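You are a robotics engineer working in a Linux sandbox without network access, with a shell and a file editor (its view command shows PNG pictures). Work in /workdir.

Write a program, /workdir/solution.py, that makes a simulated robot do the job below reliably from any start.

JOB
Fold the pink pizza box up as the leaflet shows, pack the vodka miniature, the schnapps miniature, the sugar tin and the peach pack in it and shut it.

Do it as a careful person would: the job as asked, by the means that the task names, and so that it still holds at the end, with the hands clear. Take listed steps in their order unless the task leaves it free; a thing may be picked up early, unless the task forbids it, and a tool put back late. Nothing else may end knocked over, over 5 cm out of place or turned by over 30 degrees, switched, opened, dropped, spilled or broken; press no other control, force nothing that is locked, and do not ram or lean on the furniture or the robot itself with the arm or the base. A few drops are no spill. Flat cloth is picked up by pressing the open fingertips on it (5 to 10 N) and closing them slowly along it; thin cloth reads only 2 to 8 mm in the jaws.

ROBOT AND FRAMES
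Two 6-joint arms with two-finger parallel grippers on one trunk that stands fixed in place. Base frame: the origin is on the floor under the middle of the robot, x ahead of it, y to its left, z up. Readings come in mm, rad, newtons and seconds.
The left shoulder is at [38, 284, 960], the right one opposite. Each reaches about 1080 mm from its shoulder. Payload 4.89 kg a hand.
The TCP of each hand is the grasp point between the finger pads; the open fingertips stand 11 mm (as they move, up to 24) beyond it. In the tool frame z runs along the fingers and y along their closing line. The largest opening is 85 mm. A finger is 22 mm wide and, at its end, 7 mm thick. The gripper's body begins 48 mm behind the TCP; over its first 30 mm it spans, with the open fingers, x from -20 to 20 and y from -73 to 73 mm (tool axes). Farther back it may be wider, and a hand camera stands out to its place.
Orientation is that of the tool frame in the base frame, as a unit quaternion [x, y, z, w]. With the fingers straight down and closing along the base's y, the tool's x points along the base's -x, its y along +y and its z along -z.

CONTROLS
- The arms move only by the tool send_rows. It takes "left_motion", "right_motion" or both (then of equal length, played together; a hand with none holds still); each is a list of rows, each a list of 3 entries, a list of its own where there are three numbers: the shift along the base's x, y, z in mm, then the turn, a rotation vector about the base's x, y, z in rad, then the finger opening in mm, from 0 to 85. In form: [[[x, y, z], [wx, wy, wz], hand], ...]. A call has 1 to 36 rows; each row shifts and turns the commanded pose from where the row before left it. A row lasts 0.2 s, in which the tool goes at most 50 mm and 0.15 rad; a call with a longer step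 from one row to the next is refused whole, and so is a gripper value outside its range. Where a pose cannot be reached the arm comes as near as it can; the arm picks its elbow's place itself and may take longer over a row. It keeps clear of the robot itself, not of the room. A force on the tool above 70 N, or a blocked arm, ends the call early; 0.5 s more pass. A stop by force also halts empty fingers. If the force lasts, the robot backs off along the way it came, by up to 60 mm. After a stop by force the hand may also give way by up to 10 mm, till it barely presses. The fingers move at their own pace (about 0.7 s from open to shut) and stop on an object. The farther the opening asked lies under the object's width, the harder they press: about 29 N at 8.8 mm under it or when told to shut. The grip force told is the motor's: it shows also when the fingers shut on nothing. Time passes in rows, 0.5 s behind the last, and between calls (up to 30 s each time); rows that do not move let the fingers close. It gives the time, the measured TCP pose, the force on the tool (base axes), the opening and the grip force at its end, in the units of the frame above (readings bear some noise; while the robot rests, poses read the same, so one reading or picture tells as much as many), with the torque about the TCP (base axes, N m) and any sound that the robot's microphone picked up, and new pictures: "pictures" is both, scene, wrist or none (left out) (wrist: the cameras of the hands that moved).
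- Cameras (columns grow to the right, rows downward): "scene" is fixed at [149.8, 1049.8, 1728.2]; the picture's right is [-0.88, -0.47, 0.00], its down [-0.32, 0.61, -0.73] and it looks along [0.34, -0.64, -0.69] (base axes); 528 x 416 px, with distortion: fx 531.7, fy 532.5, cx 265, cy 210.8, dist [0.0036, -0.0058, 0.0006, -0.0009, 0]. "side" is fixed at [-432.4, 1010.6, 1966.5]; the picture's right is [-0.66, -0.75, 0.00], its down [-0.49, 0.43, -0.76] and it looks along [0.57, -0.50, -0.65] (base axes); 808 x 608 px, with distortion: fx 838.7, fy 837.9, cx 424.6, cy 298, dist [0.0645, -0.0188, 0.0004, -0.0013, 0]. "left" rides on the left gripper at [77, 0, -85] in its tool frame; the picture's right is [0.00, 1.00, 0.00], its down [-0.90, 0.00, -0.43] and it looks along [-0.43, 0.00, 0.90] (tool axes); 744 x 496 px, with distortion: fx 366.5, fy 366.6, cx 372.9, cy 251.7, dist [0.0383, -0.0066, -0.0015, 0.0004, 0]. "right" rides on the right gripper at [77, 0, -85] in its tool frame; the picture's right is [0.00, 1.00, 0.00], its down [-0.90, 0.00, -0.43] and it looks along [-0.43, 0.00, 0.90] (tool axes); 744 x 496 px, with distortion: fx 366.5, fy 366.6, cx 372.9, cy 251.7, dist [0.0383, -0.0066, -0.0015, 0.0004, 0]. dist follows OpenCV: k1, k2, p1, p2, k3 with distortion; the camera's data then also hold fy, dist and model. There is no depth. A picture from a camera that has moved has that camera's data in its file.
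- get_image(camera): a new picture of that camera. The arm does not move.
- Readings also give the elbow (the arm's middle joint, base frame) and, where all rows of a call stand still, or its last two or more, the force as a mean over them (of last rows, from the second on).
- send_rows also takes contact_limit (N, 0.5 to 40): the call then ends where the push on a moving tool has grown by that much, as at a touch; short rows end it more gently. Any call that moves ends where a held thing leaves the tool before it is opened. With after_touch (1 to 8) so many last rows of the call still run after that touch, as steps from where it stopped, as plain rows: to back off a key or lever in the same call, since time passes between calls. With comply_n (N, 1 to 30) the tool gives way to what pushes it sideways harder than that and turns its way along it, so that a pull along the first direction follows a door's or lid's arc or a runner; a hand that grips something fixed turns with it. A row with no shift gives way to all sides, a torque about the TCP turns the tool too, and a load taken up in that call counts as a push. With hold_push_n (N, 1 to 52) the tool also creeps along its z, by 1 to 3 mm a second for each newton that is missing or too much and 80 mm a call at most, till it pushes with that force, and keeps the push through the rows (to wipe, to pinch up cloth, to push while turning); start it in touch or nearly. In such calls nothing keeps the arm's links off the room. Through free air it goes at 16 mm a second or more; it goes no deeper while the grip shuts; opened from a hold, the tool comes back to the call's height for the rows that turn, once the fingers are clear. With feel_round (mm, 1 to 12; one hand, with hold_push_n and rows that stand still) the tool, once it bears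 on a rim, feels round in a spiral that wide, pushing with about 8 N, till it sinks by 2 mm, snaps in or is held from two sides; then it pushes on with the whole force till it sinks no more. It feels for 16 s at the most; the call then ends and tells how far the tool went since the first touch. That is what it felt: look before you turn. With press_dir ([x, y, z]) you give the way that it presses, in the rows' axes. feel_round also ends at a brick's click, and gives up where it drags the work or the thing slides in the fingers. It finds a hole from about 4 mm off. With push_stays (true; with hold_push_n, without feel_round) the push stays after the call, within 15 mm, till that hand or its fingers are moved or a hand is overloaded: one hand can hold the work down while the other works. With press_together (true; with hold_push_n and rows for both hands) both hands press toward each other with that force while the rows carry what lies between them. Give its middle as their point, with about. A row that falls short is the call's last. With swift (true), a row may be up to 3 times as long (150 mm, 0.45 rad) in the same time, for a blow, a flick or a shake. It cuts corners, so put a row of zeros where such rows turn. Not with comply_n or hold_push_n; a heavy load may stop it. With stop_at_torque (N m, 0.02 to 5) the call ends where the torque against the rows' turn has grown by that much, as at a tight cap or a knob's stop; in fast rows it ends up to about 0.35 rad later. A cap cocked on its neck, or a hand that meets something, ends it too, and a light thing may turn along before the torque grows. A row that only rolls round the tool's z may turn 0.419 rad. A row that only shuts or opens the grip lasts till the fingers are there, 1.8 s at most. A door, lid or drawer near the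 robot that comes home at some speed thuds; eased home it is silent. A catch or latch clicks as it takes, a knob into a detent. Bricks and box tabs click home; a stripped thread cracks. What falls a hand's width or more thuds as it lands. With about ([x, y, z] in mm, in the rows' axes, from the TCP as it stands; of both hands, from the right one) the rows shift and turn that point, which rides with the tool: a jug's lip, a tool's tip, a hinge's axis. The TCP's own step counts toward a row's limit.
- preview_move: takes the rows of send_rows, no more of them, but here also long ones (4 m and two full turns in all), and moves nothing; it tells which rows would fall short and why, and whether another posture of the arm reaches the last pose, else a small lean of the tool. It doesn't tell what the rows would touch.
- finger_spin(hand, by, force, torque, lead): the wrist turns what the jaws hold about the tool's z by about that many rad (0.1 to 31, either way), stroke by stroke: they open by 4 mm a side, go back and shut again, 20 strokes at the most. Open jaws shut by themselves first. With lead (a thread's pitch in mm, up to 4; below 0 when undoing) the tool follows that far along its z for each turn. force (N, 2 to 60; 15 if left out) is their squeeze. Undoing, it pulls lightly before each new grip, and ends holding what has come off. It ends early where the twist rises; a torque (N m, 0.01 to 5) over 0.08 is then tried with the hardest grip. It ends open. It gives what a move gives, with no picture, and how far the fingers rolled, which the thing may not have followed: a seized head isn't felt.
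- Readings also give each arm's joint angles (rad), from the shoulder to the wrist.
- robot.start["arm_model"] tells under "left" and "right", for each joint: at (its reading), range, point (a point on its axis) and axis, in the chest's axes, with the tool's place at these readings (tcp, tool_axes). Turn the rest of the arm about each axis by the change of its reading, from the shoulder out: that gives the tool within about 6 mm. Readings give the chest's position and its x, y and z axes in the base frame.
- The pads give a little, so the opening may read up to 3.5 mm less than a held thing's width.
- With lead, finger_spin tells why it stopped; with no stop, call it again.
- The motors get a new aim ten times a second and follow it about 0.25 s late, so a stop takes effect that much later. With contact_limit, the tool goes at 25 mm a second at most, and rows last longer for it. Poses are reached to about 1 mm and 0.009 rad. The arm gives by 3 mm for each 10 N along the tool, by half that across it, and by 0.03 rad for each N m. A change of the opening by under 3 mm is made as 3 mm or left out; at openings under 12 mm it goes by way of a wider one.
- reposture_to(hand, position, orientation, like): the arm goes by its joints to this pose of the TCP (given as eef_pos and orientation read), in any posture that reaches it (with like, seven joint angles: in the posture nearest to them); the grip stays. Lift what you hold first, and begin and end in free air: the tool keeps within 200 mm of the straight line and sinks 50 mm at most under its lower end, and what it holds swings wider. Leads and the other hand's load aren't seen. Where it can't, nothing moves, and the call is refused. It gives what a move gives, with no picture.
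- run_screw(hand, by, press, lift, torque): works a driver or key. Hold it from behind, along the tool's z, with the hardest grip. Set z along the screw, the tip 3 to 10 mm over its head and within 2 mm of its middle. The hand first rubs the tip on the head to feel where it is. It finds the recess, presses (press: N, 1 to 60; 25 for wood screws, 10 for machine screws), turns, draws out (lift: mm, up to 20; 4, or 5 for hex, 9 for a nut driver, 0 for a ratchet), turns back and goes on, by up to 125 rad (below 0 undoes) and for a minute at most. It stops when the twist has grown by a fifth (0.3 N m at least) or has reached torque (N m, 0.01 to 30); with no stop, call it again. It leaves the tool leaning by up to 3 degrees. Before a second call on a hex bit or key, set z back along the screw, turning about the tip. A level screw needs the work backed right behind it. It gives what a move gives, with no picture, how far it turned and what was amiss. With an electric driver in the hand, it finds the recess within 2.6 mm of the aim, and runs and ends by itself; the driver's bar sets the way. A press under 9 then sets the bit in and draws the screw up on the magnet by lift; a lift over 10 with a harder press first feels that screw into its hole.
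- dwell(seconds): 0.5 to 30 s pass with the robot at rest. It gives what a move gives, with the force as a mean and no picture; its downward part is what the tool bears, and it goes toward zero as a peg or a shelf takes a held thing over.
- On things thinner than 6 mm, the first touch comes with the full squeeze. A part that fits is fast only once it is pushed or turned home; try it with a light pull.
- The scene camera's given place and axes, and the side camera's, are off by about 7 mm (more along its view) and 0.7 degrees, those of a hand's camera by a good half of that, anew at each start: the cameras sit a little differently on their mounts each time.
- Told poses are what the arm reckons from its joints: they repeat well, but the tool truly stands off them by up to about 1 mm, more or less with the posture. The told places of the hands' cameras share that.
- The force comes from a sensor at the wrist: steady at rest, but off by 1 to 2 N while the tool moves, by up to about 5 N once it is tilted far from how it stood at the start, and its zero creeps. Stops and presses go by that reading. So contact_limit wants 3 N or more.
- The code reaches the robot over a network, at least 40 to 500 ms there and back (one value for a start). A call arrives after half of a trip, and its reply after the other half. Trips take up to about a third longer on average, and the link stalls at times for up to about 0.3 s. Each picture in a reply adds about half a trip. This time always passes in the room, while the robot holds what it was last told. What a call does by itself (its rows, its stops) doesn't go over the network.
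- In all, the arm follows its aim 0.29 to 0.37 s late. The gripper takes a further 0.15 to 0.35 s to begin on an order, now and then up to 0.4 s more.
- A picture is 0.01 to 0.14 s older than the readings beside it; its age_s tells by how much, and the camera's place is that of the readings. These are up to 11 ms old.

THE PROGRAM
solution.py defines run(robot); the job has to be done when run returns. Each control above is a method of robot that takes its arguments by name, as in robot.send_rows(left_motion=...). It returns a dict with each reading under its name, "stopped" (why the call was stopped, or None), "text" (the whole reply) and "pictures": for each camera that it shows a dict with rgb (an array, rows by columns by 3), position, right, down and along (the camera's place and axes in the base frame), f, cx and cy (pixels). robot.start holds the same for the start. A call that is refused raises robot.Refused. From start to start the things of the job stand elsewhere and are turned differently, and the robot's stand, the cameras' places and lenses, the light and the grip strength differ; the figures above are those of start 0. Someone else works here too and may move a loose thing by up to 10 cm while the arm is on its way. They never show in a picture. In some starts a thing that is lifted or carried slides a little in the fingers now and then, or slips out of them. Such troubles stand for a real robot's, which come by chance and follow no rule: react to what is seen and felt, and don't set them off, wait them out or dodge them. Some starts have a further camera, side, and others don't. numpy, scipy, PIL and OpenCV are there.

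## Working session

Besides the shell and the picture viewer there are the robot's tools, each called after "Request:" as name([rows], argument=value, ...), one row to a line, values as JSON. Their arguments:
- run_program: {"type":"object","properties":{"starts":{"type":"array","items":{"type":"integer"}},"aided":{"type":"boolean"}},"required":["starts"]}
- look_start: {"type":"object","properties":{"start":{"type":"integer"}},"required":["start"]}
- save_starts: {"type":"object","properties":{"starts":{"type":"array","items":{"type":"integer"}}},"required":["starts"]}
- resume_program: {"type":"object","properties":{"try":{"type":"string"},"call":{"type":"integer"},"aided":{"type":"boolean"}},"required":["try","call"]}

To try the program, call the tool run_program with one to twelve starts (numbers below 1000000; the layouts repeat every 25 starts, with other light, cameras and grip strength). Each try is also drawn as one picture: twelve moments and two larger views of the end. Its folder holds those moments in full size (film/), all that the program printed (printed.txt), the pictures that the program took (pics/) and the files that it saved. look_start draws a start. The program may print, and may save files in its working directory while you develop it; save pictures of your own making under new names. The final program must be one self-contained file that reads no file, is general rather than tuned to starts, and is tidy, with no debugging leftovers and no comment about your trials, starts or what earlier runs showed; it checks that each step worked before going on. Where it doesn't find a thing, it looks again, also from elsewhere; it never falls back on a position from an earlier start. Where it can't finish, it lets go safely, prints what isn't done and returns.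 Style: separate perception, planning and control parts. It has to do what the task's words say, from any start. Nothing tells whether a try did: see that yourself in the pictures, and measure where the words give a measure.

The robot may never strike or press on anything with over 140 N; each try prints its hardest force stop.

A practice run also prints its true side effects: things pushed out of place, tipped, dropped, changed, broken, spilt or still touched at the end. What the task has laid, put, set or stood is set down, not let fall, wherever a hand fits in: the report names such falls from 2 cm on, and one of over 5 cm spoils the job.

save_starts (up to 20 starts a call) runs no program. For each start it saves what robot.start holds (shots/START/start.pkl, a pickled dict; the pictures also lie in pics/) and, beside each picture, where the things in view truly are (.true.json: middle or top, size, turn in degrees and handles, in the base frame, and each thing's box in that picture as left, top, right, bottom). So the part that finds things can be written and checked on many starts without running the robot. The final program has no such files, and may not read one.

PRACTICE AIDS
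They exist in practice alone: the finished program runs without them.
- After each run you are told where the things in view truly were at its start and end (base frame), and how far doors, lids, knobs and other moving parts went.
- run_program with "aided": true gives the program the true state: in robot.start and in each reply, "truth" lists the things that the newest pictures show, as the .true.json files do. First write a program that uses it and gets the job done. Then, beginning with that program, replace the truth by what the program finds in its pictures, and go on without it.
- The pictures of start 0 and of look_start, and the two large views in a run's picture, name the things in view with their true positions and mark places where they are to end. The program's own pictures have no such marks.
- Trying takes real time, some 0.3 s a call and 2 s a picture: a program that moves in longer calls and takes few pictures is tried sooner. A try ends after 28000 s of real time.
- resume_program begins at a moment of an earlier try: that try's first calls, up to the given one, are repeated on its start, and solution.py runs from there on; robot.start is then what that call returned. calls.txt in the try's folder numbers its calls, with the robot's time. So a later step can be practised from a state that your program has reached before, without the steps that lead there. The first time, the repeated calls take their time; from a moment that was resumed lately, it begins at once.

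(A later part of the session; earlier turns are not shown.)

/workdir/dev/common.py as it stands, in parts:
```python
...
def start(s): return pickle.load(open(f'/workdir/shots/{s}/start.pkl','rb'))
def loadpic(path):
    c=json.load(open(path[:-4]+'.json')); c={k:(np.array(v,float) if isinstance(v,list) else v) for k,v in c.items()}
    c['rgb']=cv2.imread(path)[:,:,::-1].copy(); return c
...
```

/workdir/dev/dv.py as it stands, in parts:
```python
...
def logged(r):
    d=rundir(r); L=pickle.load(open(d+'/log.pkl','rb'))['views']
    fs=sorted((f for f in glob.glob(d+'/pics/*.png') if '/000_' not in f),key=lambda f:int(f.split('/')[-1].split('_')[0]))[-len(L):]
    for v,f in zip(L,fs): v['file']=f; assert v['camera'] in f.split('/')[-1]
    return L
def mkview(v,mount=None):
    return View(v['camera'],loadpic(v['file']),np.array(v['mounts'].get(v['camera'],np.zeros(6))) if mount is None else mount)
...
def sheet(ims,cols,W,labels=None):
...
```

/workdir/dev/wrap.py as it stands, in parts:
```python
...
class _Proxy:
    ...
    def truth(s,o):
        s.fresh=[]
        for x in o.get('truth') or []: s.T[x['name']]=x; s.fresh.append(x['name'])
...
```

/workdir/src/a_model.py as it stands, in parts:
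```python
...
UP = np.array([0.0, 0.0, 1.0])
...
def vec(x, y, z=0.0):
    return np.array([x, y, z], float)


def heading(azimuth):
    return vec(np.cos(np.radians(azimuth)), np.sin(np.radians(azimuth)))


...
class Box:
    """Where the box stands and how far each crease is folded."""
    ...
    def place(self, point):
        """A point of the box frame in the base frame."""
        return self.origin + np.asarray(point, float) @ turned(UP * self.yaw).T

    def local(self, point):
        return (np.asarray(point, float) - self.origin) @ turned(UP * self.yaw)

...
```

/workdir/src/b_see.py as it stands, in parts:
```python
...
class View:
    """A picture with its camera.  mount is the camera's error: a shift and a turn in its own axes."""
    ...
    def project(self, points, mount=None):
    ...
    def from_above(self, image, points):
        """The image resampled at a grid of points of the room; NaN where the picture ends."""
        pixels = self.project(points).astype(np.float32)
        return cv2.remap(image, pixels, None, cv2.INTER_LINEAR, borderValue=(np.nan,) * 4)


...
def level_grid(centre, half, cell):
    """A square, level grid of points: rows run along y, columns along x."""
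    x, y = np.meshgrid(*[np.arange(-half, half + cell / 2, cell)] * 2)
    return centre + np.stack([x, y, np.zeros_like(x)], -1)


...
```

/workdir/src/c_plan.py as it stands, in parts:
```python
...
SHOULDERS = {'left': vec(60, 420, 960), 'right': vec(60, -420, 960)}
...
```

```bash
cd /workdir && sed -n 49p runs/034_start18/log.txt; sed -n 107,141p runs/034_start20/log.txt | cut -c1-200 | grep -v "PIC\|catch_edge:[35]\|rise"; echo; sed -n 110,122p runs/034_start6/log.txt | cut -c1-200; echo; for s in 6 16 20; do grep "press:2<press:1" -A0 runs/034_start$s/log.txt | cut -c1-140; echo; done; cat runs/034_start18/printed.txt; ls runs/034_start18 runs/034_start18/film
```

```text
49 91s fold_panel:10<fold_side:3 R[-91.5 0.1 31.1] p0 g63.6 F[0. -0.2 0.5] ['stopped in row 3 (left hand): the force on the tool passed its limit at 70 N (the readings are from after the '] err[4.1 -1.2 0.1]-0.2 LS=17 RS=1
110 252s touch_down:2<catch_edge:6 R[-0.2 -158. 9.1] p12 g85.3 F[0.8 1. -0.2] err[-0.1 -1. -0. ]-0.2
111 254s touch_down:3<catch_edge:6 R[-0.7 -157.6 5.9] p11 g85.3 F[-0.9 1.3 0.3] err[0.1 -0.9 -0. ]-0.3
112 256s catch_edge:9<fold_front:6 R[1. -152.9 5.6] p11 g85.3 F[-0.3 -0.5 3.2] err[0.1 -0.9 -0. ]-0.3
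113 259s press:2<press:1 R[0.2 -129.9 48.8] p10 g85.7 F[-0.9 -6.1 3.3] err[-0.1 1.5 -0. ]-0.4 FW=3 WT=35 IW=15
114 262s catch_edge:11<fold_front:6 R[1.2 -151.3 5.7] p11 g85.3 F[-0.8 -0.1 1.9] err[-0.4 1.2 -0. ]-0.4 FW=0 WT=13 IW=0
115 265s press:2<press:1 R[0.7 -132.8 33.7] p11 g85.7 F[0.6 -6.6 2.1] err[-0.2 1.4 -0. ]-0.5 FW=2 WT=36 IW=12
116 267s fold_front:7 R[0.5 -125. 52. ] p9 g85.3 F[0.6 -1. -1.8] err[-0.2 1.4 -0. ]-0.5 FW=16 WT=32 IW=10
121 274s touch_down:2<catch_edge:6 R[-0.3 -158.1 9.5] p11 g85.3 F[-0.2 1.1 0. ] err[0.4 -0.8 -0. ]-0.2
122 276s touch_down:3<catch_edge:6 R[0. -157.6 6. ] p11 g85.3 F[-1.1 1.5 0.2] err[0.4 -0.8 -0. ]-0.2
123 278s catch_edge:9<fold_front:6 R[-0.2 -152.4 5.1] p10 g85.3 F[0.7 -1.3 2.9] err[0.4 -1.1 -0. ]-0.1
124 281s press:2<press:1 R[-0.8 -121.1 47.8] p10 g85.7 F[-0.3 -3.6 1.2] err[0.4 -0.8 -0. ]-0.2 FW=12 WT=41 IW=12
125 285s catch_edge:11<fold_front:6 R[-0.6 -150.2 5.2] p10 g85.3 F[0.6 -0.7 2.1] err[0.4 -1.1 -0. ]-0.1 FW=5 WT=18 IW=1
126 288s press:2<press:1 R[-0.9 -125.2 32.7] p10 g85.7 F[-0.9 -4.1 1.5] err[0.4 -1.1 -0. ]-0.1 FW=9 WT=41 IW=11
127 290s fold_front:7 R[-0.6 -125.7 51.8] p9 g85.3 F[-0.3 -0.4 -1.3] err[0.4 -1.1 -0. ]-0.1 FW=19 WT=33 IW=7
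132 297s touch_down:2<catch_edge:6 R[0.6 -157.8 10.2] p11 g85.3 F[0.6 0.9 -0.1] err[0. -1.5 -0. ]-0.3
133 298s touch_down:3<catch_edge:6 R[0.6 -157.7 6. ] p11 g85.3 F[-0.1 1.3 0.5] err[-0.1 -1.7 -0. ]-0.3
134 300s catch_edge:9<fold_front:6 R[0.2 -152.6 5.3] p10 g85.3 F[-0.5 -2. 2.4] err[0. -1.8 -0. ]-0.4
135 304s press:2<press:1 R[-0.2 -116.8 47.2] p10 g85.3 F[0.3 -2.8 0.2] err[-0.1 -1.7 -0. ]-0.3 FW=16 WT=43 IW=11
136 307s catch_edge:11<fold_front:6 R[-0.2 -151.4 5.4] p10 g85.3 F[0. -0.8 2.9] err[0. -1.8 -0. ]-0.4 FW=6 WT=20 IW=1
137 310s press:2<press:1 R[-0.9 -121.1 32.2] p11 g85.3 F[-0.7 -2.4 0.9] err[0. -1.8 -0. ]-0.4 FW=13 WT=41 IW=10
138 312s fold_front:7 R[-0.8 -125.2 52. ] p9 g85.3 F[-0.6 -0.5 -1.8] err[0. -1.8 -0. ]-0.4 FW=19 WT=34 IW=6

110 258s touch_down:2<catch_edge:6 R[-0.1 -158. 7.3] p0 g85.3 F[-0. -0.4 0.4] err[1. -1. 0.3]-0.3
111 260s touch_down:3<catch_edge:6 R[-0.2 -157.5 3.4] p-0 g85.3 F[-0.3 0.3 1.1] err[1. -1. 0.3]-0.3
112 262s catch_edge:9<fold_front:6 R[1.1 -152.8 2.9] p-0 g85.3 F[-0.8 -4.3 4.4] err[1. -1. 0.3]-0.3
113 265s press:2<press:1 R[0.8 -135.9 45.5] p-0 g85.7 F[1. -9.9 3.8] err[0.8 -0.1 0.3]-0.3 FW=6 WT=25 IW=15
114 268s catch_edge:11<fold_front:6 R[0.6 -151.2 3.2] p0 g85.3 F[-1.2 -4.4 2.6] err[0.8 -0.1 0.3]-0.3 FW=-0 WT=8 IW=0
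115 271s press:2<press:1 R[0.8 -140.6 31.1] p0 g85.7 F[1. -10.6 3.1] err[0.8 -0.1 0.3]-0.3 FW=3 WT=24 IW=12
116 274s fold_front:7 R[0.8 -127.3 51.8] p0 g85.7 F[0.8 -5.8 1.8] err[0.8 -0.1 0.3]-0.3 FW=12 WT=32 IW=14
117 276s fold_front:13 R[0.8 -88.6 74.6] p0 g85.3 F[1.7 -3.9 1.4] err[0.8 -0.1 0.3]-0.3 FW=30 WT=54
118 279s fold_front:14 R[0.3 -92. 83.6] p-0 g20.1 F[-1.8 -2.4 0.1] err[0.8 -0.1 0.3]-0.3 LS=87 RS=86 LFE=85 RFE=84 FW=51 WT=58 IW=8
119 284s fold_front:16 R[0.4 -36.2 55.7] p-0 g20.1 F[0.1 -0.1 3.8] err[0.8 -0.1 0.3]-0.3 RS=87 LFE=89 RFE=89 FW=82 WT=84 IW=12
120 287s fold_front:17 R[0.3 -129.8 69.3] p-0 g20.1 F[-0.3 0.1 0.2] err[0.6 -0.3 0.3]-0.4 LFE=84 RFE=84 FW=43 WT=45 IW=2
121 289s rise:2<fold_front:18 R[0.3 -129.2 130.1] p-0 g20.1 F[-0.3 -0.2 0. ] err[0.5 -0.4 0.3]-0.3
122 0s look:2<fold_front:20 PIC right err[0.5 -0.4 0.3]-0.3

45 93s press:2<press:1 R[-98.3 -0.3 28.3] p0 g85.7 F[-10.6 0. 0.8] err[1.6 -1.1 0.3]-0.1 LS=31
--
47 98s press:2<press:1 R[-96. -0.8 24.5] p-0 g85.3 F[-6.6 -0.2 -1.3] err[2.1 -1.1 0.3]-0.3 LS=37
--
68 152s press:2<press:1 L[98.5 -0.4 31. ] p-0 g85.7 F[10.5 0. 0.7] err[0.3 -1.8 0.3]+0.0 RS=35
--
70 158s press:2<press:1 L[95.3 0.3 26.2] p-0 g85.3 F[6. -0.8 -1.3] err[0.1 -1.7 0.3]+0.2 RS=42
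--
113 265s press:2<press:1 R[0.8 -135.9 45.5] p-0 g85.7 F[1. -9.9 3.8] err[0.8 -0.1 0.3]-0.3 FW=6 WT=25 IW=15
--
115 271s press:2<press:1 R[0.8 -140.6 31.1] p0 g85.7 F[1. -10.6 3.1] err[0.8 -0.1 0.3]-0.3 FW=3 WT=24 IW=12
--
189 446s press:2<press:1 L[87.5 224.3 27. ] p0 g85.7 F[10.3 -1.4 1.1] err[3.4 -3.2 0.3]+0.6 RW=36
--
191 451s press:2<press:1 L[83.7 224. 23.6] p-0 g85.7 F[8. -3.7 -0.7] err[3.4 -3.2 0.3]+0.6 RW=46
--
212 505s press:2<press:1 R[-87.1 225.1 24.6] p0 g85.7 F[-11.3 1.6 0.7] err[1.9 -4.2 0.3]+0.0 LW=32
--
214 511s press:2<press:1 R[-84.8 224.3 21.5] p0 g85.7 F[-7.4 -1.1 -1.1] err[2.1 -4. 0.3]-0.1 LW=38
--
236 570s press:2<press:1 L[0.5 301.2 25.6] p0 g85.7 F[1.1 9. 1.2] err[0.8 -3.4 0.3]-0.1 FL=34
--
238 575s press:2<press:1 L[0.5 298.5 22.2] p-0 g85.3 F[1.3 5.5 -1.5] err[0.8 -3.4 0.3]-0.1 FL=42

45 99s press:2<press:1 R[-97.8 0.8 28. ] p-0 g85.6 F[-9.8 -0.1 0.4] err[2.1 -0.4 0. ]+0.2 LS=31
--
47 105s press:2<press:1 R[-94.8 0.6 24.9] p0 g85.2 F[-6.3 0.2 -1.2] err[2.4 -0.1 0. ]+0.1 LS=39
--
68 160s press:2<press:1 L[97.9 -0.6 31.3] p-0 g85.6 F[10.8 -1.3 1.2] err[-0.3 -0.7 0. ]+0.0 RS=36
--
70 166s press:2<press:1 L[93.6 -0.5 27. ] p-0 g85.6 F[7.7 -2.5 -0.1] err[-0.3 -0.7 0. ]+0.0 RS=44
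--
113 277s press:2<press:1 R[-0.7 -131.5 46. ] p2 g85.6 F[-2.6 -9.5 3.9] err[0.4 1.5 0. ]-0.1 FW=4 WT=30 IW=15
--
115 283s press:2<press:1 R[0.1 -135.4 30.8] p2 g85.6 F[1.1 -9.5 3.6] err[0.4 1.5 0. ]-0.1 FW=2 WT=30 IW=12

45 92s press:2<press:1 R[-98.9 -0.1 28.9] p0 g85.7 F[-9.6 0.1 -0.9] err[1.2 -1.1 -0. ]-0.1 LS=30
--
47 97s press:2<press:1 R[-96.8 0.1 25.5] p-0 g85.7 F[-7. 1.5 -1.9] err[1.5 -1.1 -0. ]+0.1 LS=36
--
68 150s press:2<press:1 L[97.9 1.3 30.5] p0 g85.7 F[9.7 -0.2 1.5] err[-0.5 -0.9 -0. ]+0.2 RS=34
--
70 155s press:2<press:1 L[93.6 0.6 26.8] p0 g85.7 F[7.2 -1.9 0.3] err[-1. -0.5 -0. ]+0.2 RS=44
--
113 259s press:2<press:1 R[0.2 -129.9 48.8] p10 g85.7 F[-0.9 -6.1 3.3] err[-0.1 1.5 -0. ]-0.4 FW=3 WT=35 IW=15
--
115 265s press:2<press:1 R[0.7 -132.8 33.7] p11 g85.7 F[0.6 -6.6 2.1] err[-0.2 1.4 -0. ]-0.5 FW=2 WT=36 IW=12
--
124 281s press:2<press:1 R[-0.8 -121.1 47.8] p10 g85.7 F[-0.3 -3.6 1.2] err[0.4 -0.8 -0. ]-0.2 FW=12 WT=41 IW=12
--
126 288s press:2<press:1 R[-0.9 -125.2 32.7] p10 g85.7 F[-0.9 -4.1 1.5] err[0.4 -1.1 -0. ]-0.1 FW=9 WT=41 IW=11
--
135 304s press:2<press:1 R[-0.2 -116.8 47.2] p10 g85.3 F[0.3 -2.8 0.2] err[-0.1 -1.7 -0. ]-0.3 FW=16 WT=43 IW=11
--
137 310s press:2<press:1 R[-0.9 -121.1 32.2] p11 g85.3 F[-0.7 -2.4 0.9] err[0. -1.8 -0. ]-0.4 FW=13 WT=41 IW=10
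--
146 326s press:2<press:1 R[-0.9 -113.7 45.5] p10 g85.3 F[0.8 -2.6 -0.6] err[-0.3 -1.9 -0. ]-0.2 FW=20 WT=42 IW=10
--
148 333s press:2<press:1 R[-0.6 -119.6 32.1] p11 g85.3 F[-1. -2.3 0.5] err[-0.3 -1.9 -0. ]-0.2 FW=17 WT=40 IW=9

EXC Failure('the right arm fell short: stopped in row 3 (left hand): the force on the tool passed its limit at 70 N (the readings are from after the stop); the commanded pose is now the measured one')
calls 49 cpu 2
runs/034_start18:
calls.txt
film
film.png
log.pkl
log.txt
pics
printed.txt
solution.py

runs/034_start18/film:
00_0s.png
01_6s.png
02_11s.png
03_26s.png
04_33s.png
05_46s.png
06_52s.png
07_58s.png
08_64s.png
09_75s.png
10_83s.png
11_91s.png
```

```bash
cd /workdir && cat dev/dry.py dev/common.py && sed -n 258p runs/034_start6/log.txt && tail -3 runs/034_start6/calls.txt | cut -c1-400; ls shots | head -30 | tr '\n' ' '
```

```text
from dv import *
import dv,sys
from scipy.spatial.distance import cdist
W=pickle.load(open('/workdir/dev/walls.pkl','rb'))
def spheres(hand,tcp,R,w):
    sp,ro,pi=tool_angles(R); aim=Aim(tcp,sp,w,None,ro,pi); aim=aim.shifted(R@aim.tip()); side=1 if hand=='left' else -1
    S=SHOULDERS[hand]; e=forearm_end(hand,aim); d=e-S; D=np.linalg.norm(d); n=heading(azimuth_of(d)+90); up=np.cross(d/D,n)
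    a=(425**2-392**2+D*D)/(2*D); el=S+d/D*a+up*np.sqrt(max(425**2-a*a,0)); o=-side*n; z=R[:,2]; wr=tcp-242*z; j5=e+134*o; l=(wr-j5)/100
    C=[(S+138*o,el+138*o,56),(el+160*o,el-10*o,58),(el,e,42),(e-5*o,j5,42),(j5-20*l,wr,42),(wr-20*z,tcp-110*z,42),(tcp-70*z+(46+w/10)*R[:,1],tcp-70*z-(46+w/10)*R[:,1],19),(tcp+R@vec(77,25,-95),tcp+R@vec(77,-25,-95),20)]
    C+=[(aim.point+s*(w/2+5)*R[:,1]-8*z,aim.point+s*(w/2+12)*R[:,1]-50*z,12) for s in(1,-1)]
    j6=np.degrees(np.arctan2(np.cross(-l,R[:,0])@-z,-l@R[:,0]))
    return np.concatenate([np.c_[np.linspace(p,q,k),[r]*k,[i]*k] for i,(p,q,r) in enumerate(C) for k in[int(np.linalg.norm(p-q)/25)+2]]),D,j6
NAMES='upper elbow fore w1 w2 w3 knuck cam fing fing'.split()
class Fake:
    def __init__(s,i):
        s.start=start(i); s.i=i; s.st={h:[np.array(s.start[h+'_eef_pos']),Rotation.from_quat(s.start[h+'_orientation']).as_matrix(),85.] for h in HANDS}; s.worst={}; s.t=0
        s.sp={h:spheres(h,*s.st[h])[0] for h in HANDS}
        t=truth(i)['pink pizza box']; s.box=Box(vec(*t['centre'][:2],740),t['yaw'])
    def rec(s,k,v,what):
        if v<s.worst.get(k,(1e9,))[0]: s.worst[k]=(round(v),what)
    def reply(s,text='',stopped=None):
        o=dict(text=text+'\nheard: click, click',stopped=stopped)
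        for h,(p,R,w) in s.st.items(): o.update({h+'_eef_pos':p,h+'_orientation':Rotation.from_matrix(R).as_quat(),h+'_force':np.zeros(3),h+'_grip_width':w})
        return o
    def dwell(s,seconds): s.t+=seconds; return s.reply()
    def send_rows(s,**kw):
        f=sys._getframe(1); names=[]
        while f:
            if f.f_code.co_name not in('move','travel','<module>','<listcomp>'): names.append(f"{f.f_code.co_name}:{f.f_lineno-f.f_code.co_firstlineno}")
            f=f.f_back
        tag=names[-1]+'>'+names[0]
        for h in HANDS:
            rows=kw.get(h+'_motion',[]); st=s.st[h]; other=HANDS[h=='left']
            if 'contact_limit' in kw: rows=rows[:len(rows)//2]
            for k,(d,w,g) in enumerate(rows):
                assert np.linalg.norm(d)<=50 and np.linalg.norm(w)<=.15 and 0<=g<=85,(tag,d,w,g)
                st[0]=st[0]+d; st[1]=Rotation.from_rotvec(w).as_matrix()@st[1]; st[2]=g; s.t+=.2
                if k%2 and k<len(rows)-1: continue
                a,D,j6=spheres(h,*st); s.sp[h]=a; b=s.sp[other]
                M=cdist(a[:,:3],b[:,:3])-a[:,3:4]-b[:,3]; u,v=np.unravel_index(M.argmin(),M.shape)
                s.rec('arm '+names[-1].split(':')[0],M.min(),f'{tag} {h[0]}{NAMES[int(a[u,4])]}-{NAMES[int(b[v,4])]}')
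                s.rec('reach',(816-D)*4,tag); s.rec('j6',(175-abs(j6))*3,tag); s.rec('near',D-170,tag)
                s.rec('wall',(a[:,:3]@W[s.i][0]-W[s.i][1]-a[:,3]).min(),tag)
        s.t+=.75
        return s.reply('as much as was asked','x') if 'contact_limit' in kw else s.reply()
class Big:
    def __matmul__(s,o): return 9
    def __getitem__(s,i): return -9
    def __sub__(s,o): return s
for i in ([int(x) for x in sys.argv[1:]] or range(25)):
    f=Fake(i); b=Bench(f)
    b.view=lambda c:None; b.look=lambda *a,**k:None; b.force=lambda h:Big()
    dv.search_box=lambda *a:f.box; dv.calibrate=lambda *a:(replace(f.box,origin=f.box.origin.copy()),{}); dv.agreement=lambda *a:1
    try:
        for step in STEPS: step(b)
    except Failure as e: print('FAIL',step.__name__,e)
    print(i,round(f.t),[(k.split()[0],)+v for k,v in f.worst.items() if v[0]<22])
import json,pickle,glob,numpy as np,cv2
def truth(s):
    T={}
    for f in sorted(glob.glob(f'/workdir/shots/{s}/pics/*.true.json')):
        for t in json.load(open(f))['things']:
            T[t['name']]=t
    return T
def start(s): return pickle.load(open(f'/workdir/shots/{s}/start.pkl','rb'))
def loadpic(path):
    c=json.load(open(path[:-4]+'.json')); c={k:(np.array(v,float) if isinstance(v,list) else v) for k,v in c.items()}
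    c['rgb']=cv2.imread(path)[:,:,::-1].copy(); return c
def proj(c,P):
    P=np.asarray(P,float); d=P-c['position']; z=d@c['along']; x=d@c['right']/z; y=d@c['down']/z
    k1,k2,p1,p2,k3=c['dist']; r=x*x+y*y; f=1+k1*r+k2*r*r
    return np.stack([c['f']*(x*f+2*p1*x*y+p2*(r+2*x*x))+c['cx'],c['fy']*(y*f+p1*(r+2*y*y)+2*p2*x*y)+c['cy']],-1)
def Rz(a): return np.array([[np.cos(a),-np.sin(a),0],[np.sin(a),np.cos(a),0],[0,0,1]])
258 618s raise_lid:18 L[0.3 283.2 105.4] p0 g85.3 F[1.4 0.3 0.2] ["left hand out of reach, approached as far as the arm can: row 10 (row 10: the arm would meet the robot's body;"] err[0.5 -14. 0.3]-0.5
256 612.8 s send_rows
257 614.7 s send_rows
258 617.7 s send_rows
0 1 10 11 12 13 14 15 16 17 18 19 2 20 21 22 23 24 3 4 5 6 7 8 9 
```

```bash
cd /workdir/dev && cat > t_lay.py <<'E'
from dv import *
W=pickle.load(open('walls.pkl','rb'))
for i in range(25):
    T=truth(i); t=T['pink pizza box']; b=Box(vec(*t['centre'][:2],740),t['yaw'])
    s=f"{i:2d} o{b.origin[:2].round()} yaw{b.yaw:.0f} L{b.local(SHOULDERS['left'])[:2].round()} R{b.local(SHOULDERS['right'])[:2].round()} "
    for k,v in T.items():
        if not k.startswith('pink'): s+=f" {k[:4]}{b.local(v['centre'])[:2].round()}{(v['yaw']-b.yaw+90)%360:.0f}" if 'centre' in v and 'yaw' in v else ' '+k
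    print(re.sub(r'\. *',' ',s).replace('[ ','[').replace(' ]',']'))
print(truth(0).keys()); print({k:v for k,v in truth(0).items() if not k.startswith('pink')})
E
python3 t_lay.py
```

```text
 0 o[626 184] yaw46 L[-223 571] R[-828 -12]  vodk[-159 -269]180 schn[-222 -413]172 suga[ 29 -383]246 peac[-104 -365]139 leaf[316 -84]344
 1 o[648 249] yaw32 L[-408 457] R[-853 -256]  vodk[-64 -431]257 schn[-148 -361]149 suga[  9 -314]17 peac[170 -380]21
 2 o[730 126] yaw23 L[-502 532] R[-830 -241]  vodk[154 -224]196 schn[-100 -337]102 suga[ 96 -417]62 peac[ 21 -330]74
 3 o[616 260] yaw14 L[-501 290] R[-704 -525]  vodk[ 16 -257]186 schn[ -0 -366]103 suga[213 -151]353 peac[166 -235]77 leaf[283 201]16
 4 o[688 213] yaw34 L[-405 523] R[-875 -174]  vodk[-198 -250]348 schn[-37 -305]80 suga[164 -248]174 peac[ 13 -402]137 leaf[315 77]356
 5 o[694 212] yaw42 L[-332 579] R[-894 -45]  vodk[-97 -299]321 schn[-235 -284]74 suga[-189 -445]87 peac[ 28 -367]347
 6 o[567 277] yaw52 L[-199 488] R[-861 -30]  vodk[-71 -256]353 schn[-190 -291]76 suga[ 21 -418]146 peac[-291 -399]274 leaf[335 -70]340
 7 o[685 221] yaw49 L[-260 602] R[-894 51]  vodk[-313 -408]7 schn[-257 -282]7 suga[-240 -125]153 peac[-176 -381]345
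 8 o[633 249] yaw34 L[-379 462] R[-849 -234]  vodk[-205 -193]92 schn[-44 -361]225 suga[-200 -396]247 peac[ 76 -433]268
 9 o[624 286] yaw17 L[-500 293] R[-746 -510]  vodk[-92 -257]32 schn[158 -265]346 suga[113 -337]299 peac[237 -446]303 leaf[307 101]15
10 o[694 90] yaw58 L[-56 713] R[-768 267]  vodk[  9 -302]282 schn[-304 -238]297 suga[-250 -159]196 peac[-107 -327]179
11 o[732 119] yaw15 L[-571 465] R[-789 -347]  vodk[-21 -275]16 schn[-18 -431]292 suga[-122 -235]119 peac[142 -323]218
12 o[634 282] yaw14 L[-524 273] R[-727 -542]  vodk[-28 -453]1 schn[100 -270]46 suga[206 -205]253 peac[198 -455]279
13 o[748 147] yaw43 L[-317 669] R[-890 55]  vodk[-70 -502]159 schn[-28 -328]233 suga[-127 -280]32 peac[ 35 -454]230 leaf[293 -55]348
14 o[767 103] yaw49 L[-225 742] R[-859 190]  vodk[-243 -99]308 schn[-200 -288]105 suga[-103 -249]108 peac[ -8 -342]118
15 o[659 201] yaw47 L[-248 587] R[-863 15]  vodk[-161 -234]179 schn[-86 -344]182 suga[-235 -435]168 peac[106 -373]166
16 o[696 216] yaw46 L[-295 599] R[-899 16]  vodk[-243 -146]21 schn[-299 -293]244 suga[ 14 -264]111 peac[-248 -370]228 leaf[289 -0]345
17 o[681 159] yaw50 L[-199 643] R[-843 104]  vodk[-185 -215]187 schn[-59 -336]123 suga[ 31 -316]82 peac[-274 -281]130
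18 o[774 200] yaw18 L[-611 430] R[-871 -369]  vodk[-40 -278]23 schn[ 41 -347]86 suga[156 -220]279 peac[131 -362]60
19 o[671 263] yaw36 L[-402 486] R[-896 -193]  vodk[-165 -239]57 schn[-122 -375]37 suga[101 -312]19 peac[ 14 -391]31
20 o[789 142] yaw45 L[-319 712] R[-913 118]  vodk[-144 -252]337 schn[-246 -342]43 suga[ 40 -275]192 peac[-63 -378]348
21 o[706 195] yaw52 L[-220 648] R[-882 130]  vodk[-238 -159]353 schn[-297 -325]256 suga[-107 -273]330 peac[-68 -452]122 leaf[287 -64]340
22 o[743 137] yaw57 L[-135 727] R[-839 269]  vodk[-193 -189]264 schn[-294 -340]125 suga[  6 -277]307 peac[-106 -348]304
23 o[748 101] yaw51 L[-185 735] R[-838 207]  vodk[-129 -254]55 schn[-253 -304]153 suga[ 26 -303]74 peac[-65 -360]281
24 o[563 278] yaw41 L[-286 437] R[-838 -197]  vodk[-159 -237]335 schn[-144 -403]83 suga[142 -269]183 peac[ 64 -352]259 leaf[336 -39]352
dict_keys(['pink pizza box', 'vodka miniature', 'pink pizza box inside', 'schnapps miniature', 'sugar tin', 'peach pack', 'pink pizza box front wall', 'pink pizza box right side', 'pink pizza box wall top', 'pink pizza box right front ear', 'pink pizza box inner wall', 'pink pizza box back wall', 'pink pizza box left side', 'pink pizza box right back ear', 'pink pizza box left front ear', 'leaflet'])
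{'vodka miniature': {'name': 'vodka miniature', 'centre': [709.0, -117.0, 750.0], 'size': [44.0, 94.0, 21.0], 'yaw': 136.0, 'tilt': 0, 'foot_top_z': [740.0, 761.0], 'box': [443, 241, 482, 260]}, 'schnapps miniature': {'name': 'schnapps miniature', 'centre': [769.0, -263.0, 750.0], 'size': [44.0, 94.0, 21.0], 'yaw': 128.0, 'tilt': 0, 'foot_top_z': [740.0, 761.0]}, 'sugar tin': {'name': 'sugar tin', 'centre': [922.0, -61.0, 750.0], 'size': [53.0, 53.0, 20.0], 'yaw': -158.0, 'tilt': 0, 'foot_top_z': [740.0, 760.0], 'box': [378, 212, 399, 230]}, 'peach pack': {'name': 'peach pack', 'centre': [816.0, -144.0, 750.0], 'size': [48.0, 75.0, 20.0], 'yaw': 95.0, 'tilt': 0, 'foot_top_z': [740.0, 760.0]}, 'leaflet': {'name': 'leaflet', 'centre': [906.0, 353.0, 873.0], 'size': [420.0, 193.0, 265.0], 'yaw': -60.0, 'tilt': 0, 'foot_top_z': [740.0, 1005.0], 'box': [151, 145, 328, 371]}}
```

View /workdir/runs/034_start6/film.png

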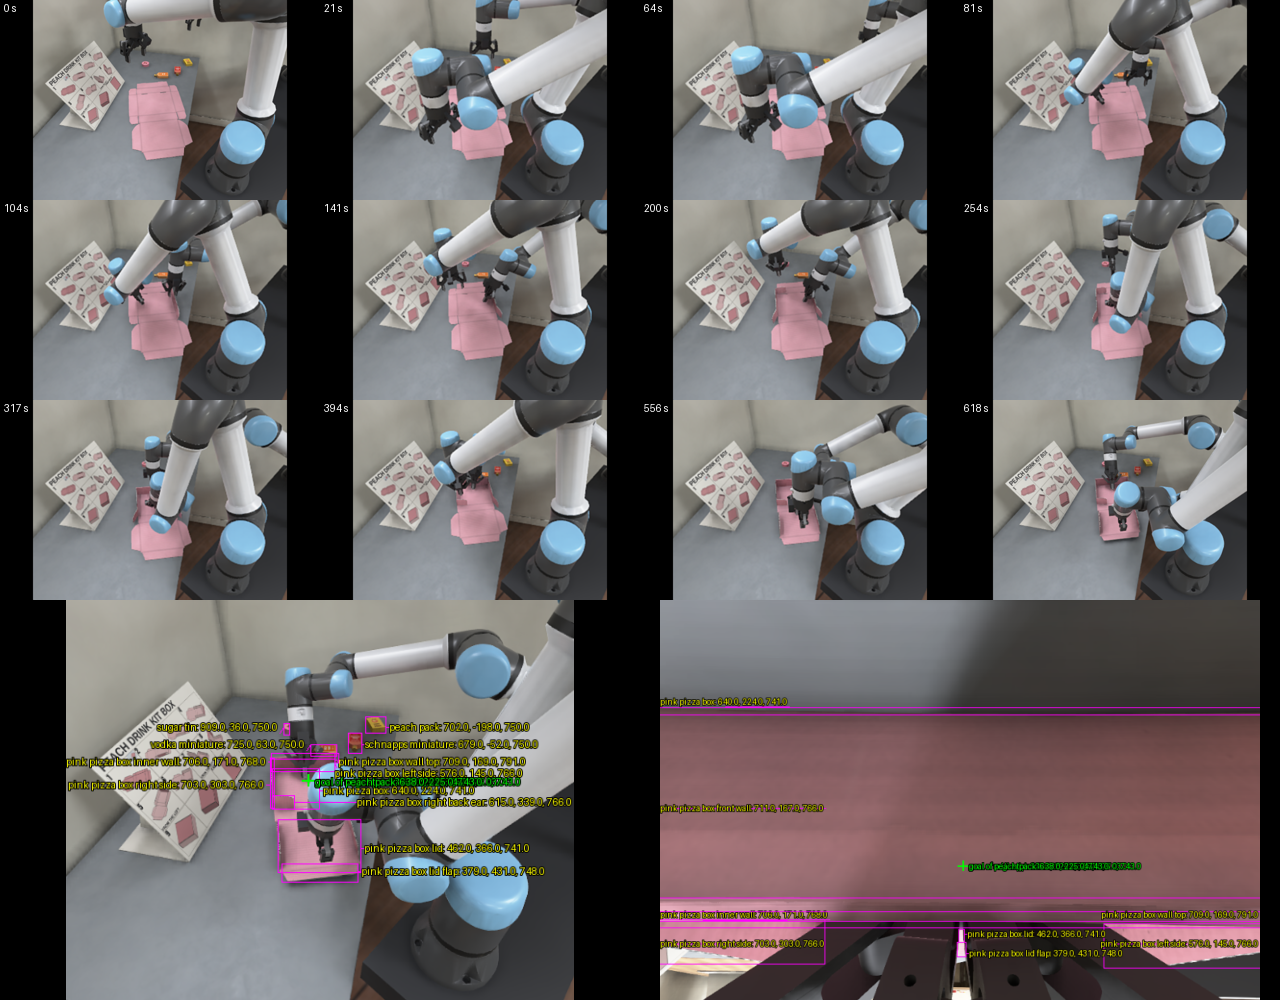

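```bash
cd /workdir/dev && cat m_survey.py && python3 -c "
from dv import *
L=logged('033_start12')[14:]+logged('033_start20')[14:]
print([(v['n'],v['camera']) for v in L])
sheet([cv2.imread(v['file']) for v in L],3,600,[v['n'] for v in L])
"; ls ../runs | tr '\n' ' '
```

```text
def _main(bench):
    bench.survey()
    t=_P.true_box(); print('err',bench.box.local(t.origin),t.yaw-bench.box.yaw,bench.mounts)
    for aim in (Aim(vec(-220,-300,250),180,WIDE),Aim(vec(40,-330,250),180,WIDE)):
        bench.view_from('right',aim)
    for name in ('vodka miniature','schnapps miniature','sugar tin','peach pack'):
        if name in _P.T:
            p=bench.box.local(_P.T[name]['centre'])
            bench.view_from('right',Aim(vec(p[0],p[1],130),180,WIDE))
[(35, 'right'), (37, 'right'), (39, 'right'), (41, 'right'), (43, 'right'), (35, 'right')]
003_start18 004_start4 005_start0 006_start0 007_start0 008_start0 009_start0 010_start0 011_start0 012_start0 013_start0 014_start0 015_start0 016_start0 017_start0 018_start0 019_start0 020_start0 021_start0 022_start0 023_start0 024_start0 025_start0 026_start0 027_start0 028_start0 029_start0 030_start0 031_start0 032_start0 033_start12 033_start13 033_start20 034_start16 034_start18 034_start20 034_start6 
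```

View /workdir/dev/m.png

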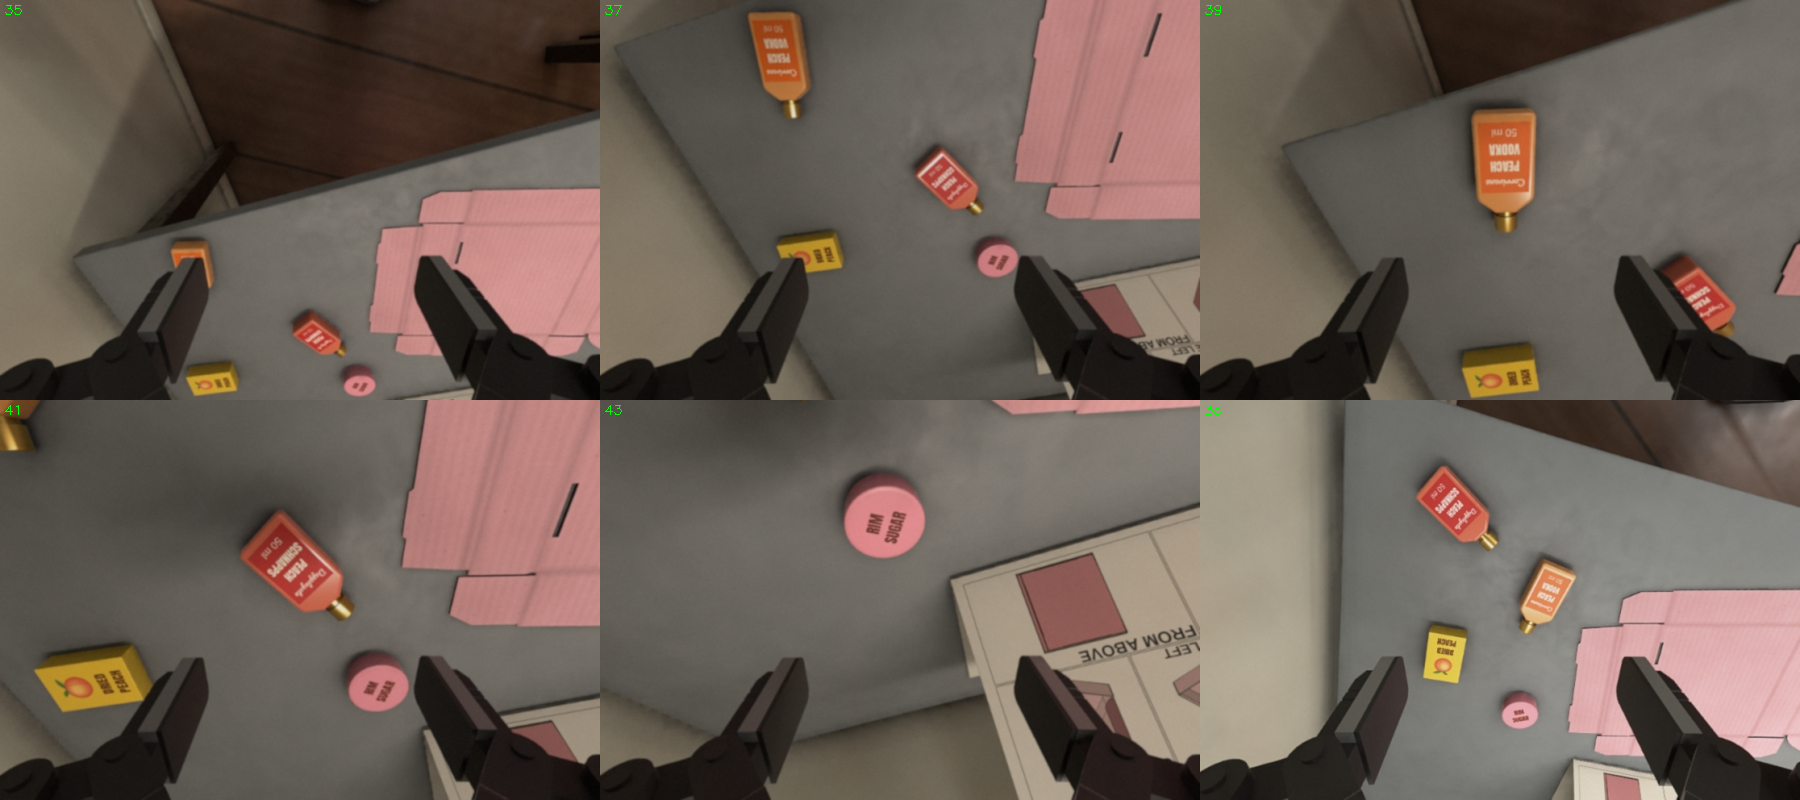

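```bash
cd /workdir && sed -n 123,142p runs/034_start6/log.txt | cut -c1-190; grep "fold_panel:1[014]<" runs/034_start6/log.txt | cut -c1-170| tail -9; cd dev; python3 -c "
from dv import *
print([j['range'] for j in start(0)['arm_model']['right']['joints']] if 'joints' in start(0)['arm_model']['right'] else start(0)['arm_model']['right'])
print({(k,tuple(v['size'])) for i in range(25) for k,v in truth(i).items() if not k.startswith('pink')})
"
```

```text
123 292s lock_front:11 R[-0.1 -176.1 74.1] p0 g47.9 F[-0.5 -0.2 0.4] err[0.5 -1.7 0.3]-0.0
124 297s lock_front:12 R[0.3 -72.5 54.4] p-0 g49.0 F[-1.1 -1.2 3. ] err[0.7 -1.6 0.3]-0.1 LS=88 LFE=95 RFE=95 FW=91 WT=76 IW=8
125 300s lock_front:13 R[0.4 -75.8 35.5] p-0 g37.1 F[-1.7 -1.5 0.7] ['stopped in row 13 (right hand): the held thing left the tool; the commanded pose is now the measured one'] err[0.8 -1.7 
126 305s lock_front:13 R[1.4 -85.1 20. ] p0 g20.1 F[-0.1 -3.8 8.1] err[0.8 -1.7 0.3]-0.3 LFE=90 RFE=90 FW=89 WT=93 IW=67
127 307s lock_front:17 R[1.4 -85.7 20.1] p0 g18.4 F[2.3 -4.9 9.5] err[0.8 -1.7 0.3]-0.3 WT=86 IW=78
128 309s lock_front:18 R[1.5 -87. 20.3] p0 g16.3 F[2.5 -3. 7.8] err[0.8 -1.7 0.3]-0.3 WT=79 IW=89
129 312s lock_front:19 R[1.3 -89.9 20. ] p0 g9.2 F[-0.8 -4.6 6.4] err[0.7 -1.6 0.3]-0.1 FW=90 WT=70 IW=110
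130 314s lock_front:20 R[1.3 -89.9 19.8] p0 g9.2 F[-2.6 -4.5 13.7] err[0.7 -1.6 0.3]-0.1 WT=71 IW=109
131 317s grip:3<lock_front:21 R[1.4 -89.5 20.5] p0 g29.9 F[-0.5 -0. 0.2] err[0.9 -1.6 0.3]-0.1 FW=90 WT=76 IW=103
132 319s lock_front:17 R[0.8 -89.8 15.2] p0 g9.2 F[-0. -11.8 0.6] err[0.8 -1.4 0.3]-0.0 FW=90 WT=77
133 321s lock_front:18 R[0.9 -89.6 15.2] p0 g9.2 F[-2.2 -8.7 -2.1] err[0.8 -1.4 0.3]-0.0
134 323s lock_front:19 R[1. -89.6 15.2] p0 g9.2 F[-1.1 -4.6 -2.3] err[0.8 -1.2 0.3]-0.1
135 325s lock_front:20 R[1. -89.6 15.1] p0 g9.2 F[-3.1 -3.9 9.6] err[0.8 -1.2 0.3]-0.1
136 327s grip:3<lock_front:21 R[1. -89.2 15.7] p0 g29.9 F[-0.6 0.1 0.2] err[1. -1.3 0.3]-0.1 FW=90 IW=101
137 329s lock_front:17 R[0.9 -89.4 14.7] p0 g9.2 F[0.9 -11.1 1.3] err[0.8 -1.2 0.3]-0.1 FW=90 WT=79
138 331s lock_front:18 R[0.8 -89.4 14.7] p-0 g9.2 F[2.7 -7.1 -0.6] err[1. -1. 0.3]-0.1
139 333s lock_front:19 R[0.8 -89.4 14.7] p0 g9.2 F[2. -5.1 -1.3] err[0.9 -0.9 0.3]-0.2
140 335s lock_front:20 R[0.7 -89.4 14.7] p0 g9.2 F[-2.3 -4.4 8.5] err[0.8 -0.7 0.3]-0.3
141 337s grip:3<lock_front:21 R[0.6 -89.1 15.1] p0 g29.9 F[-0.3 0. 0.4] err[0.9 -0.9 0.3]-0.2 FW=90 IW=100
142 339s lock_front:17 R[0.5 -89.4 15. ] p0 g9.2 F[-1.7 -10.5 0.1] ['heard: click, click'] err[0.9 -0.9 0.3]-0.2 FW=90 WT=80 IW=100
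193 456s fold_panel:10<fold_wings:2 L[90.2 224.2 33.3] p-0 g24.1 F[3.7 -0.1 1.1] err[3.4 -3.2 0.3]+0.6 RW=85
194 459s fold_panel:11<fold_wings:2 L[57.4 223.7 13.9] p0 g23.5 F[0.2 -1.5 5.1] err[3.4 -3.2 0.3]+0.6 RW=160
196 471s fold_panel:14<fold_wings:2 L[99.1 225. 110.5] p-0 g23.5 F[-0.1 -0.7 0.3] err[3.4 -3.2 0.3]+0.6 RW=96
216 516s fold_panel:10<fold_wings:6 R[-89.2 224.3 32.5] p-0 g24.1 F[-2.8 0. 0.2] err[2.1 -4. 0.3]-0.1 LW=82
217 518s fold_panel:11<fold_wings:6 R[-55.2 224.6 14.5] p0 g24.1 F[-0.2 0.7 5.1] err[2.1 -4. 0.3]-0.1 LW=159
219 530s fold_panel:14<fold_wings:6 R[-98.6 224.8 110.7] p0 g23.5 F[-0.3 0. -0.5] err[1.9 -4.2 0.3]+0.0 LW=95
240 580s fold_panel:10<fold_flap:3 L[0.6 305.6 31.6] p-0 g24.5 F[0.9 -0.3 0.1] err[0.8 -3.4 0.3]-0.1 FL=18
241 583s fold_panel:11<fold_flap:3 L[0.5 281.7 23.9] p-0 g24.5 F[0.7 -0.4 0.4] err[0.8 -3.4 0.3]-0.1
242 586s fold_panel:14<fold_flap:3 L[0.5 315.8 110. ] p-0 g24.5 F[1.2 -0.6 -0.1] err[0.8 -3.4 0.3]-0.1
{'at': [0.1021, 0.05358, 0.0, 1.76174, 1.81479, 1.57027, 0.10367], 'range': [[-2.96706, 2.96706], [-1.65806, 1.95477], [0.0, 0.0], [0.03491, 2.86234], [-1.15192, 4.76475], [-2.96706, 2.96706], [-3.05433, 3.05433]], 'point': [[60.0, -420.0, 0.0], [45.9, -282.7, 0.0], [45.9, -282.7, 0.0], [81.9, -410.7, 424.4], [460.3, -372.0, 329.5], [447.3, -245.6, 329.5], [546.8, -235.4, 229.4]], 'axis': [[0.0, 0.0, 1.0], [-0.1019, 0.9948, 0.0], [0.0, 0.0, 0.0], [-0.1019, 0.9948, 0.0], [0.1019, -0.9948, 0.0], [-0.9948, -0.1019, 0.0005], [-0.0005, 0.0004, -1.0]], 'slides': [False, False, False, False, False, False, False], 'tcp': [546.7, -235.3, 87.4], 'tool_axes': [[-1.0, 0.0016, 0.0005], [0.0016, 1.0, 0.0004], [-0.0005, 0.0004, -1.0]]}
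{('sugar tin', (53.0, 53.0, 20.0)), ('peach pack', (48.0, 75.0, 20.0)), ('schnapps miniature', (44.0, 94.0, 21.0)), ('leaflet', (420.0, 193.0, 265.0)), ('vodka miniature', (44.0, 94.0, 21.0))}
```

```bash
cd /workdir/dev && cat > t_col.py <<'E'
from dv import *
from collections import defaultdict
N=('vodka miniature','schnapps miniature','sugar tin','peach pack')
S=defaultdict(list)
for i in range(25):
    T=truth(i)
    for cam in ('right','left','scene'):
        v=View(cam,loadpic(f'/workdir/shots/{i}/pics/000_{cam}.png'))
        names=[t['name'] for t in json.load(open(f'/workdir/shots/{i}/pics/000_{cam}.true.json'))['things']]
        hsv=cv2.cvtColor(v.rgb/255,cv2.COLOR_RGB2HSV)
        for n in N:
            if n not in names or cam=='scene': continue
            t=T[n]; b=Box(vec(*t['centre'][:2],760),t['yaw'])
            P=b.place([(x,y,0) for x in np.linspace(-18,18,10) for y in np.linspace(-18,18,10)])
            px=v.project(P).round().astype(int)
            if px.min()<0 or px[:,0].max()>743 or px[:,1].max()>495: continue
            h=hsv[px[:,1],px[:,0]].copy(); h[:,0]=(h[:,0]+180)%360-180
            if np.percentile(h[:,2],20)<0.2: continue
            Q=v.project(b.place([heading(a)*60-20*UP for a in range(0,360,10)])).round().astype(int).clip(0,[743,495])
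            g=hsv[Q[:,1],Q[:,0]]
            S[n].append([*np.median(h,0),np.median(g[:,1]),np.median(g[:,2])])
np.set_printoptions(precision=2)
for n in N:
    a=np.array(S[n]); print(n,len(a)); print(np.percentile(a,[0,10,50,90,100],axis=0).T)
E
python3 t_col.py; python3 -c "
from dv import *
L=logged('033_start12')[14:]
ims=[]
for v,n in zip(L[2:],('vodka miniature','schnapps miniature','sugar tin')):
    w=mkview(v); t=v['T'][n]; b=Box(vec(*t['centre'][:2],740),t['yaw'])
    for z in (10.5,):
        g=b.place(level_grid(vec(0,0,z),55,0.25)); im=np.nan_to_num(w.from_above(w.rgb,g))[:,:,::-1].astype('u1').copy()
        for k in range(-50,51,10): 
            p=int((k+55)*4); im[p,::4]=255; im[::4,p]=255
        ims.append(im)
cv2.imwrite('m.png',np.hstack(ims))
"
```

```text
vodka miniature 37
[[20.13 21.42 24.8  29.18 38.08]
 [ 0.12  0.42  0.57  0.65  0.7 ]
 [ 0.4   0.74  0.92  0.99  0.99]
 [ 0.01  0.02  0.05  0.11  0.22]
 [ 0.24  0.36  0.51  0.6   0.7 ]]
schnapps miniature 31
[[ 1.51  4.67  6.64  8.96 10.22]
 [ 0.37  0.49  0.59  0.66  0.68]
 [ 0.55  0.7   0.85  0.94  0.98]
 [ 0.02  0.03  0.05  0.11  0.19]
 [ 0.34  0.38  0.5   0.56  0.66]]
sugar tin 27
[[-16.98 -15.08  -7.5    3.03  27.35]
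 [  0.09   0.23   0.34   0.39   0.41]
 [  0.23   0.56   0.82   0.97   1.  ]
 [  0.02   0.03   0.06   0.1    0.12]
 [  0.26   0.35   0.48   0.59   0.64]]
peach pack 32
[[38.19 39.92 44.16 50.5  51.9 ]
 [ 0.52  0.59  0.71  0.75  0.77]
 [ 0.64  0.72  0.9   0.98  0.99]
 [ 0.02  0.03  0.08  0.15  0.21]
 [ 0.31  0.34  0.47  0.58  0.61]]
```

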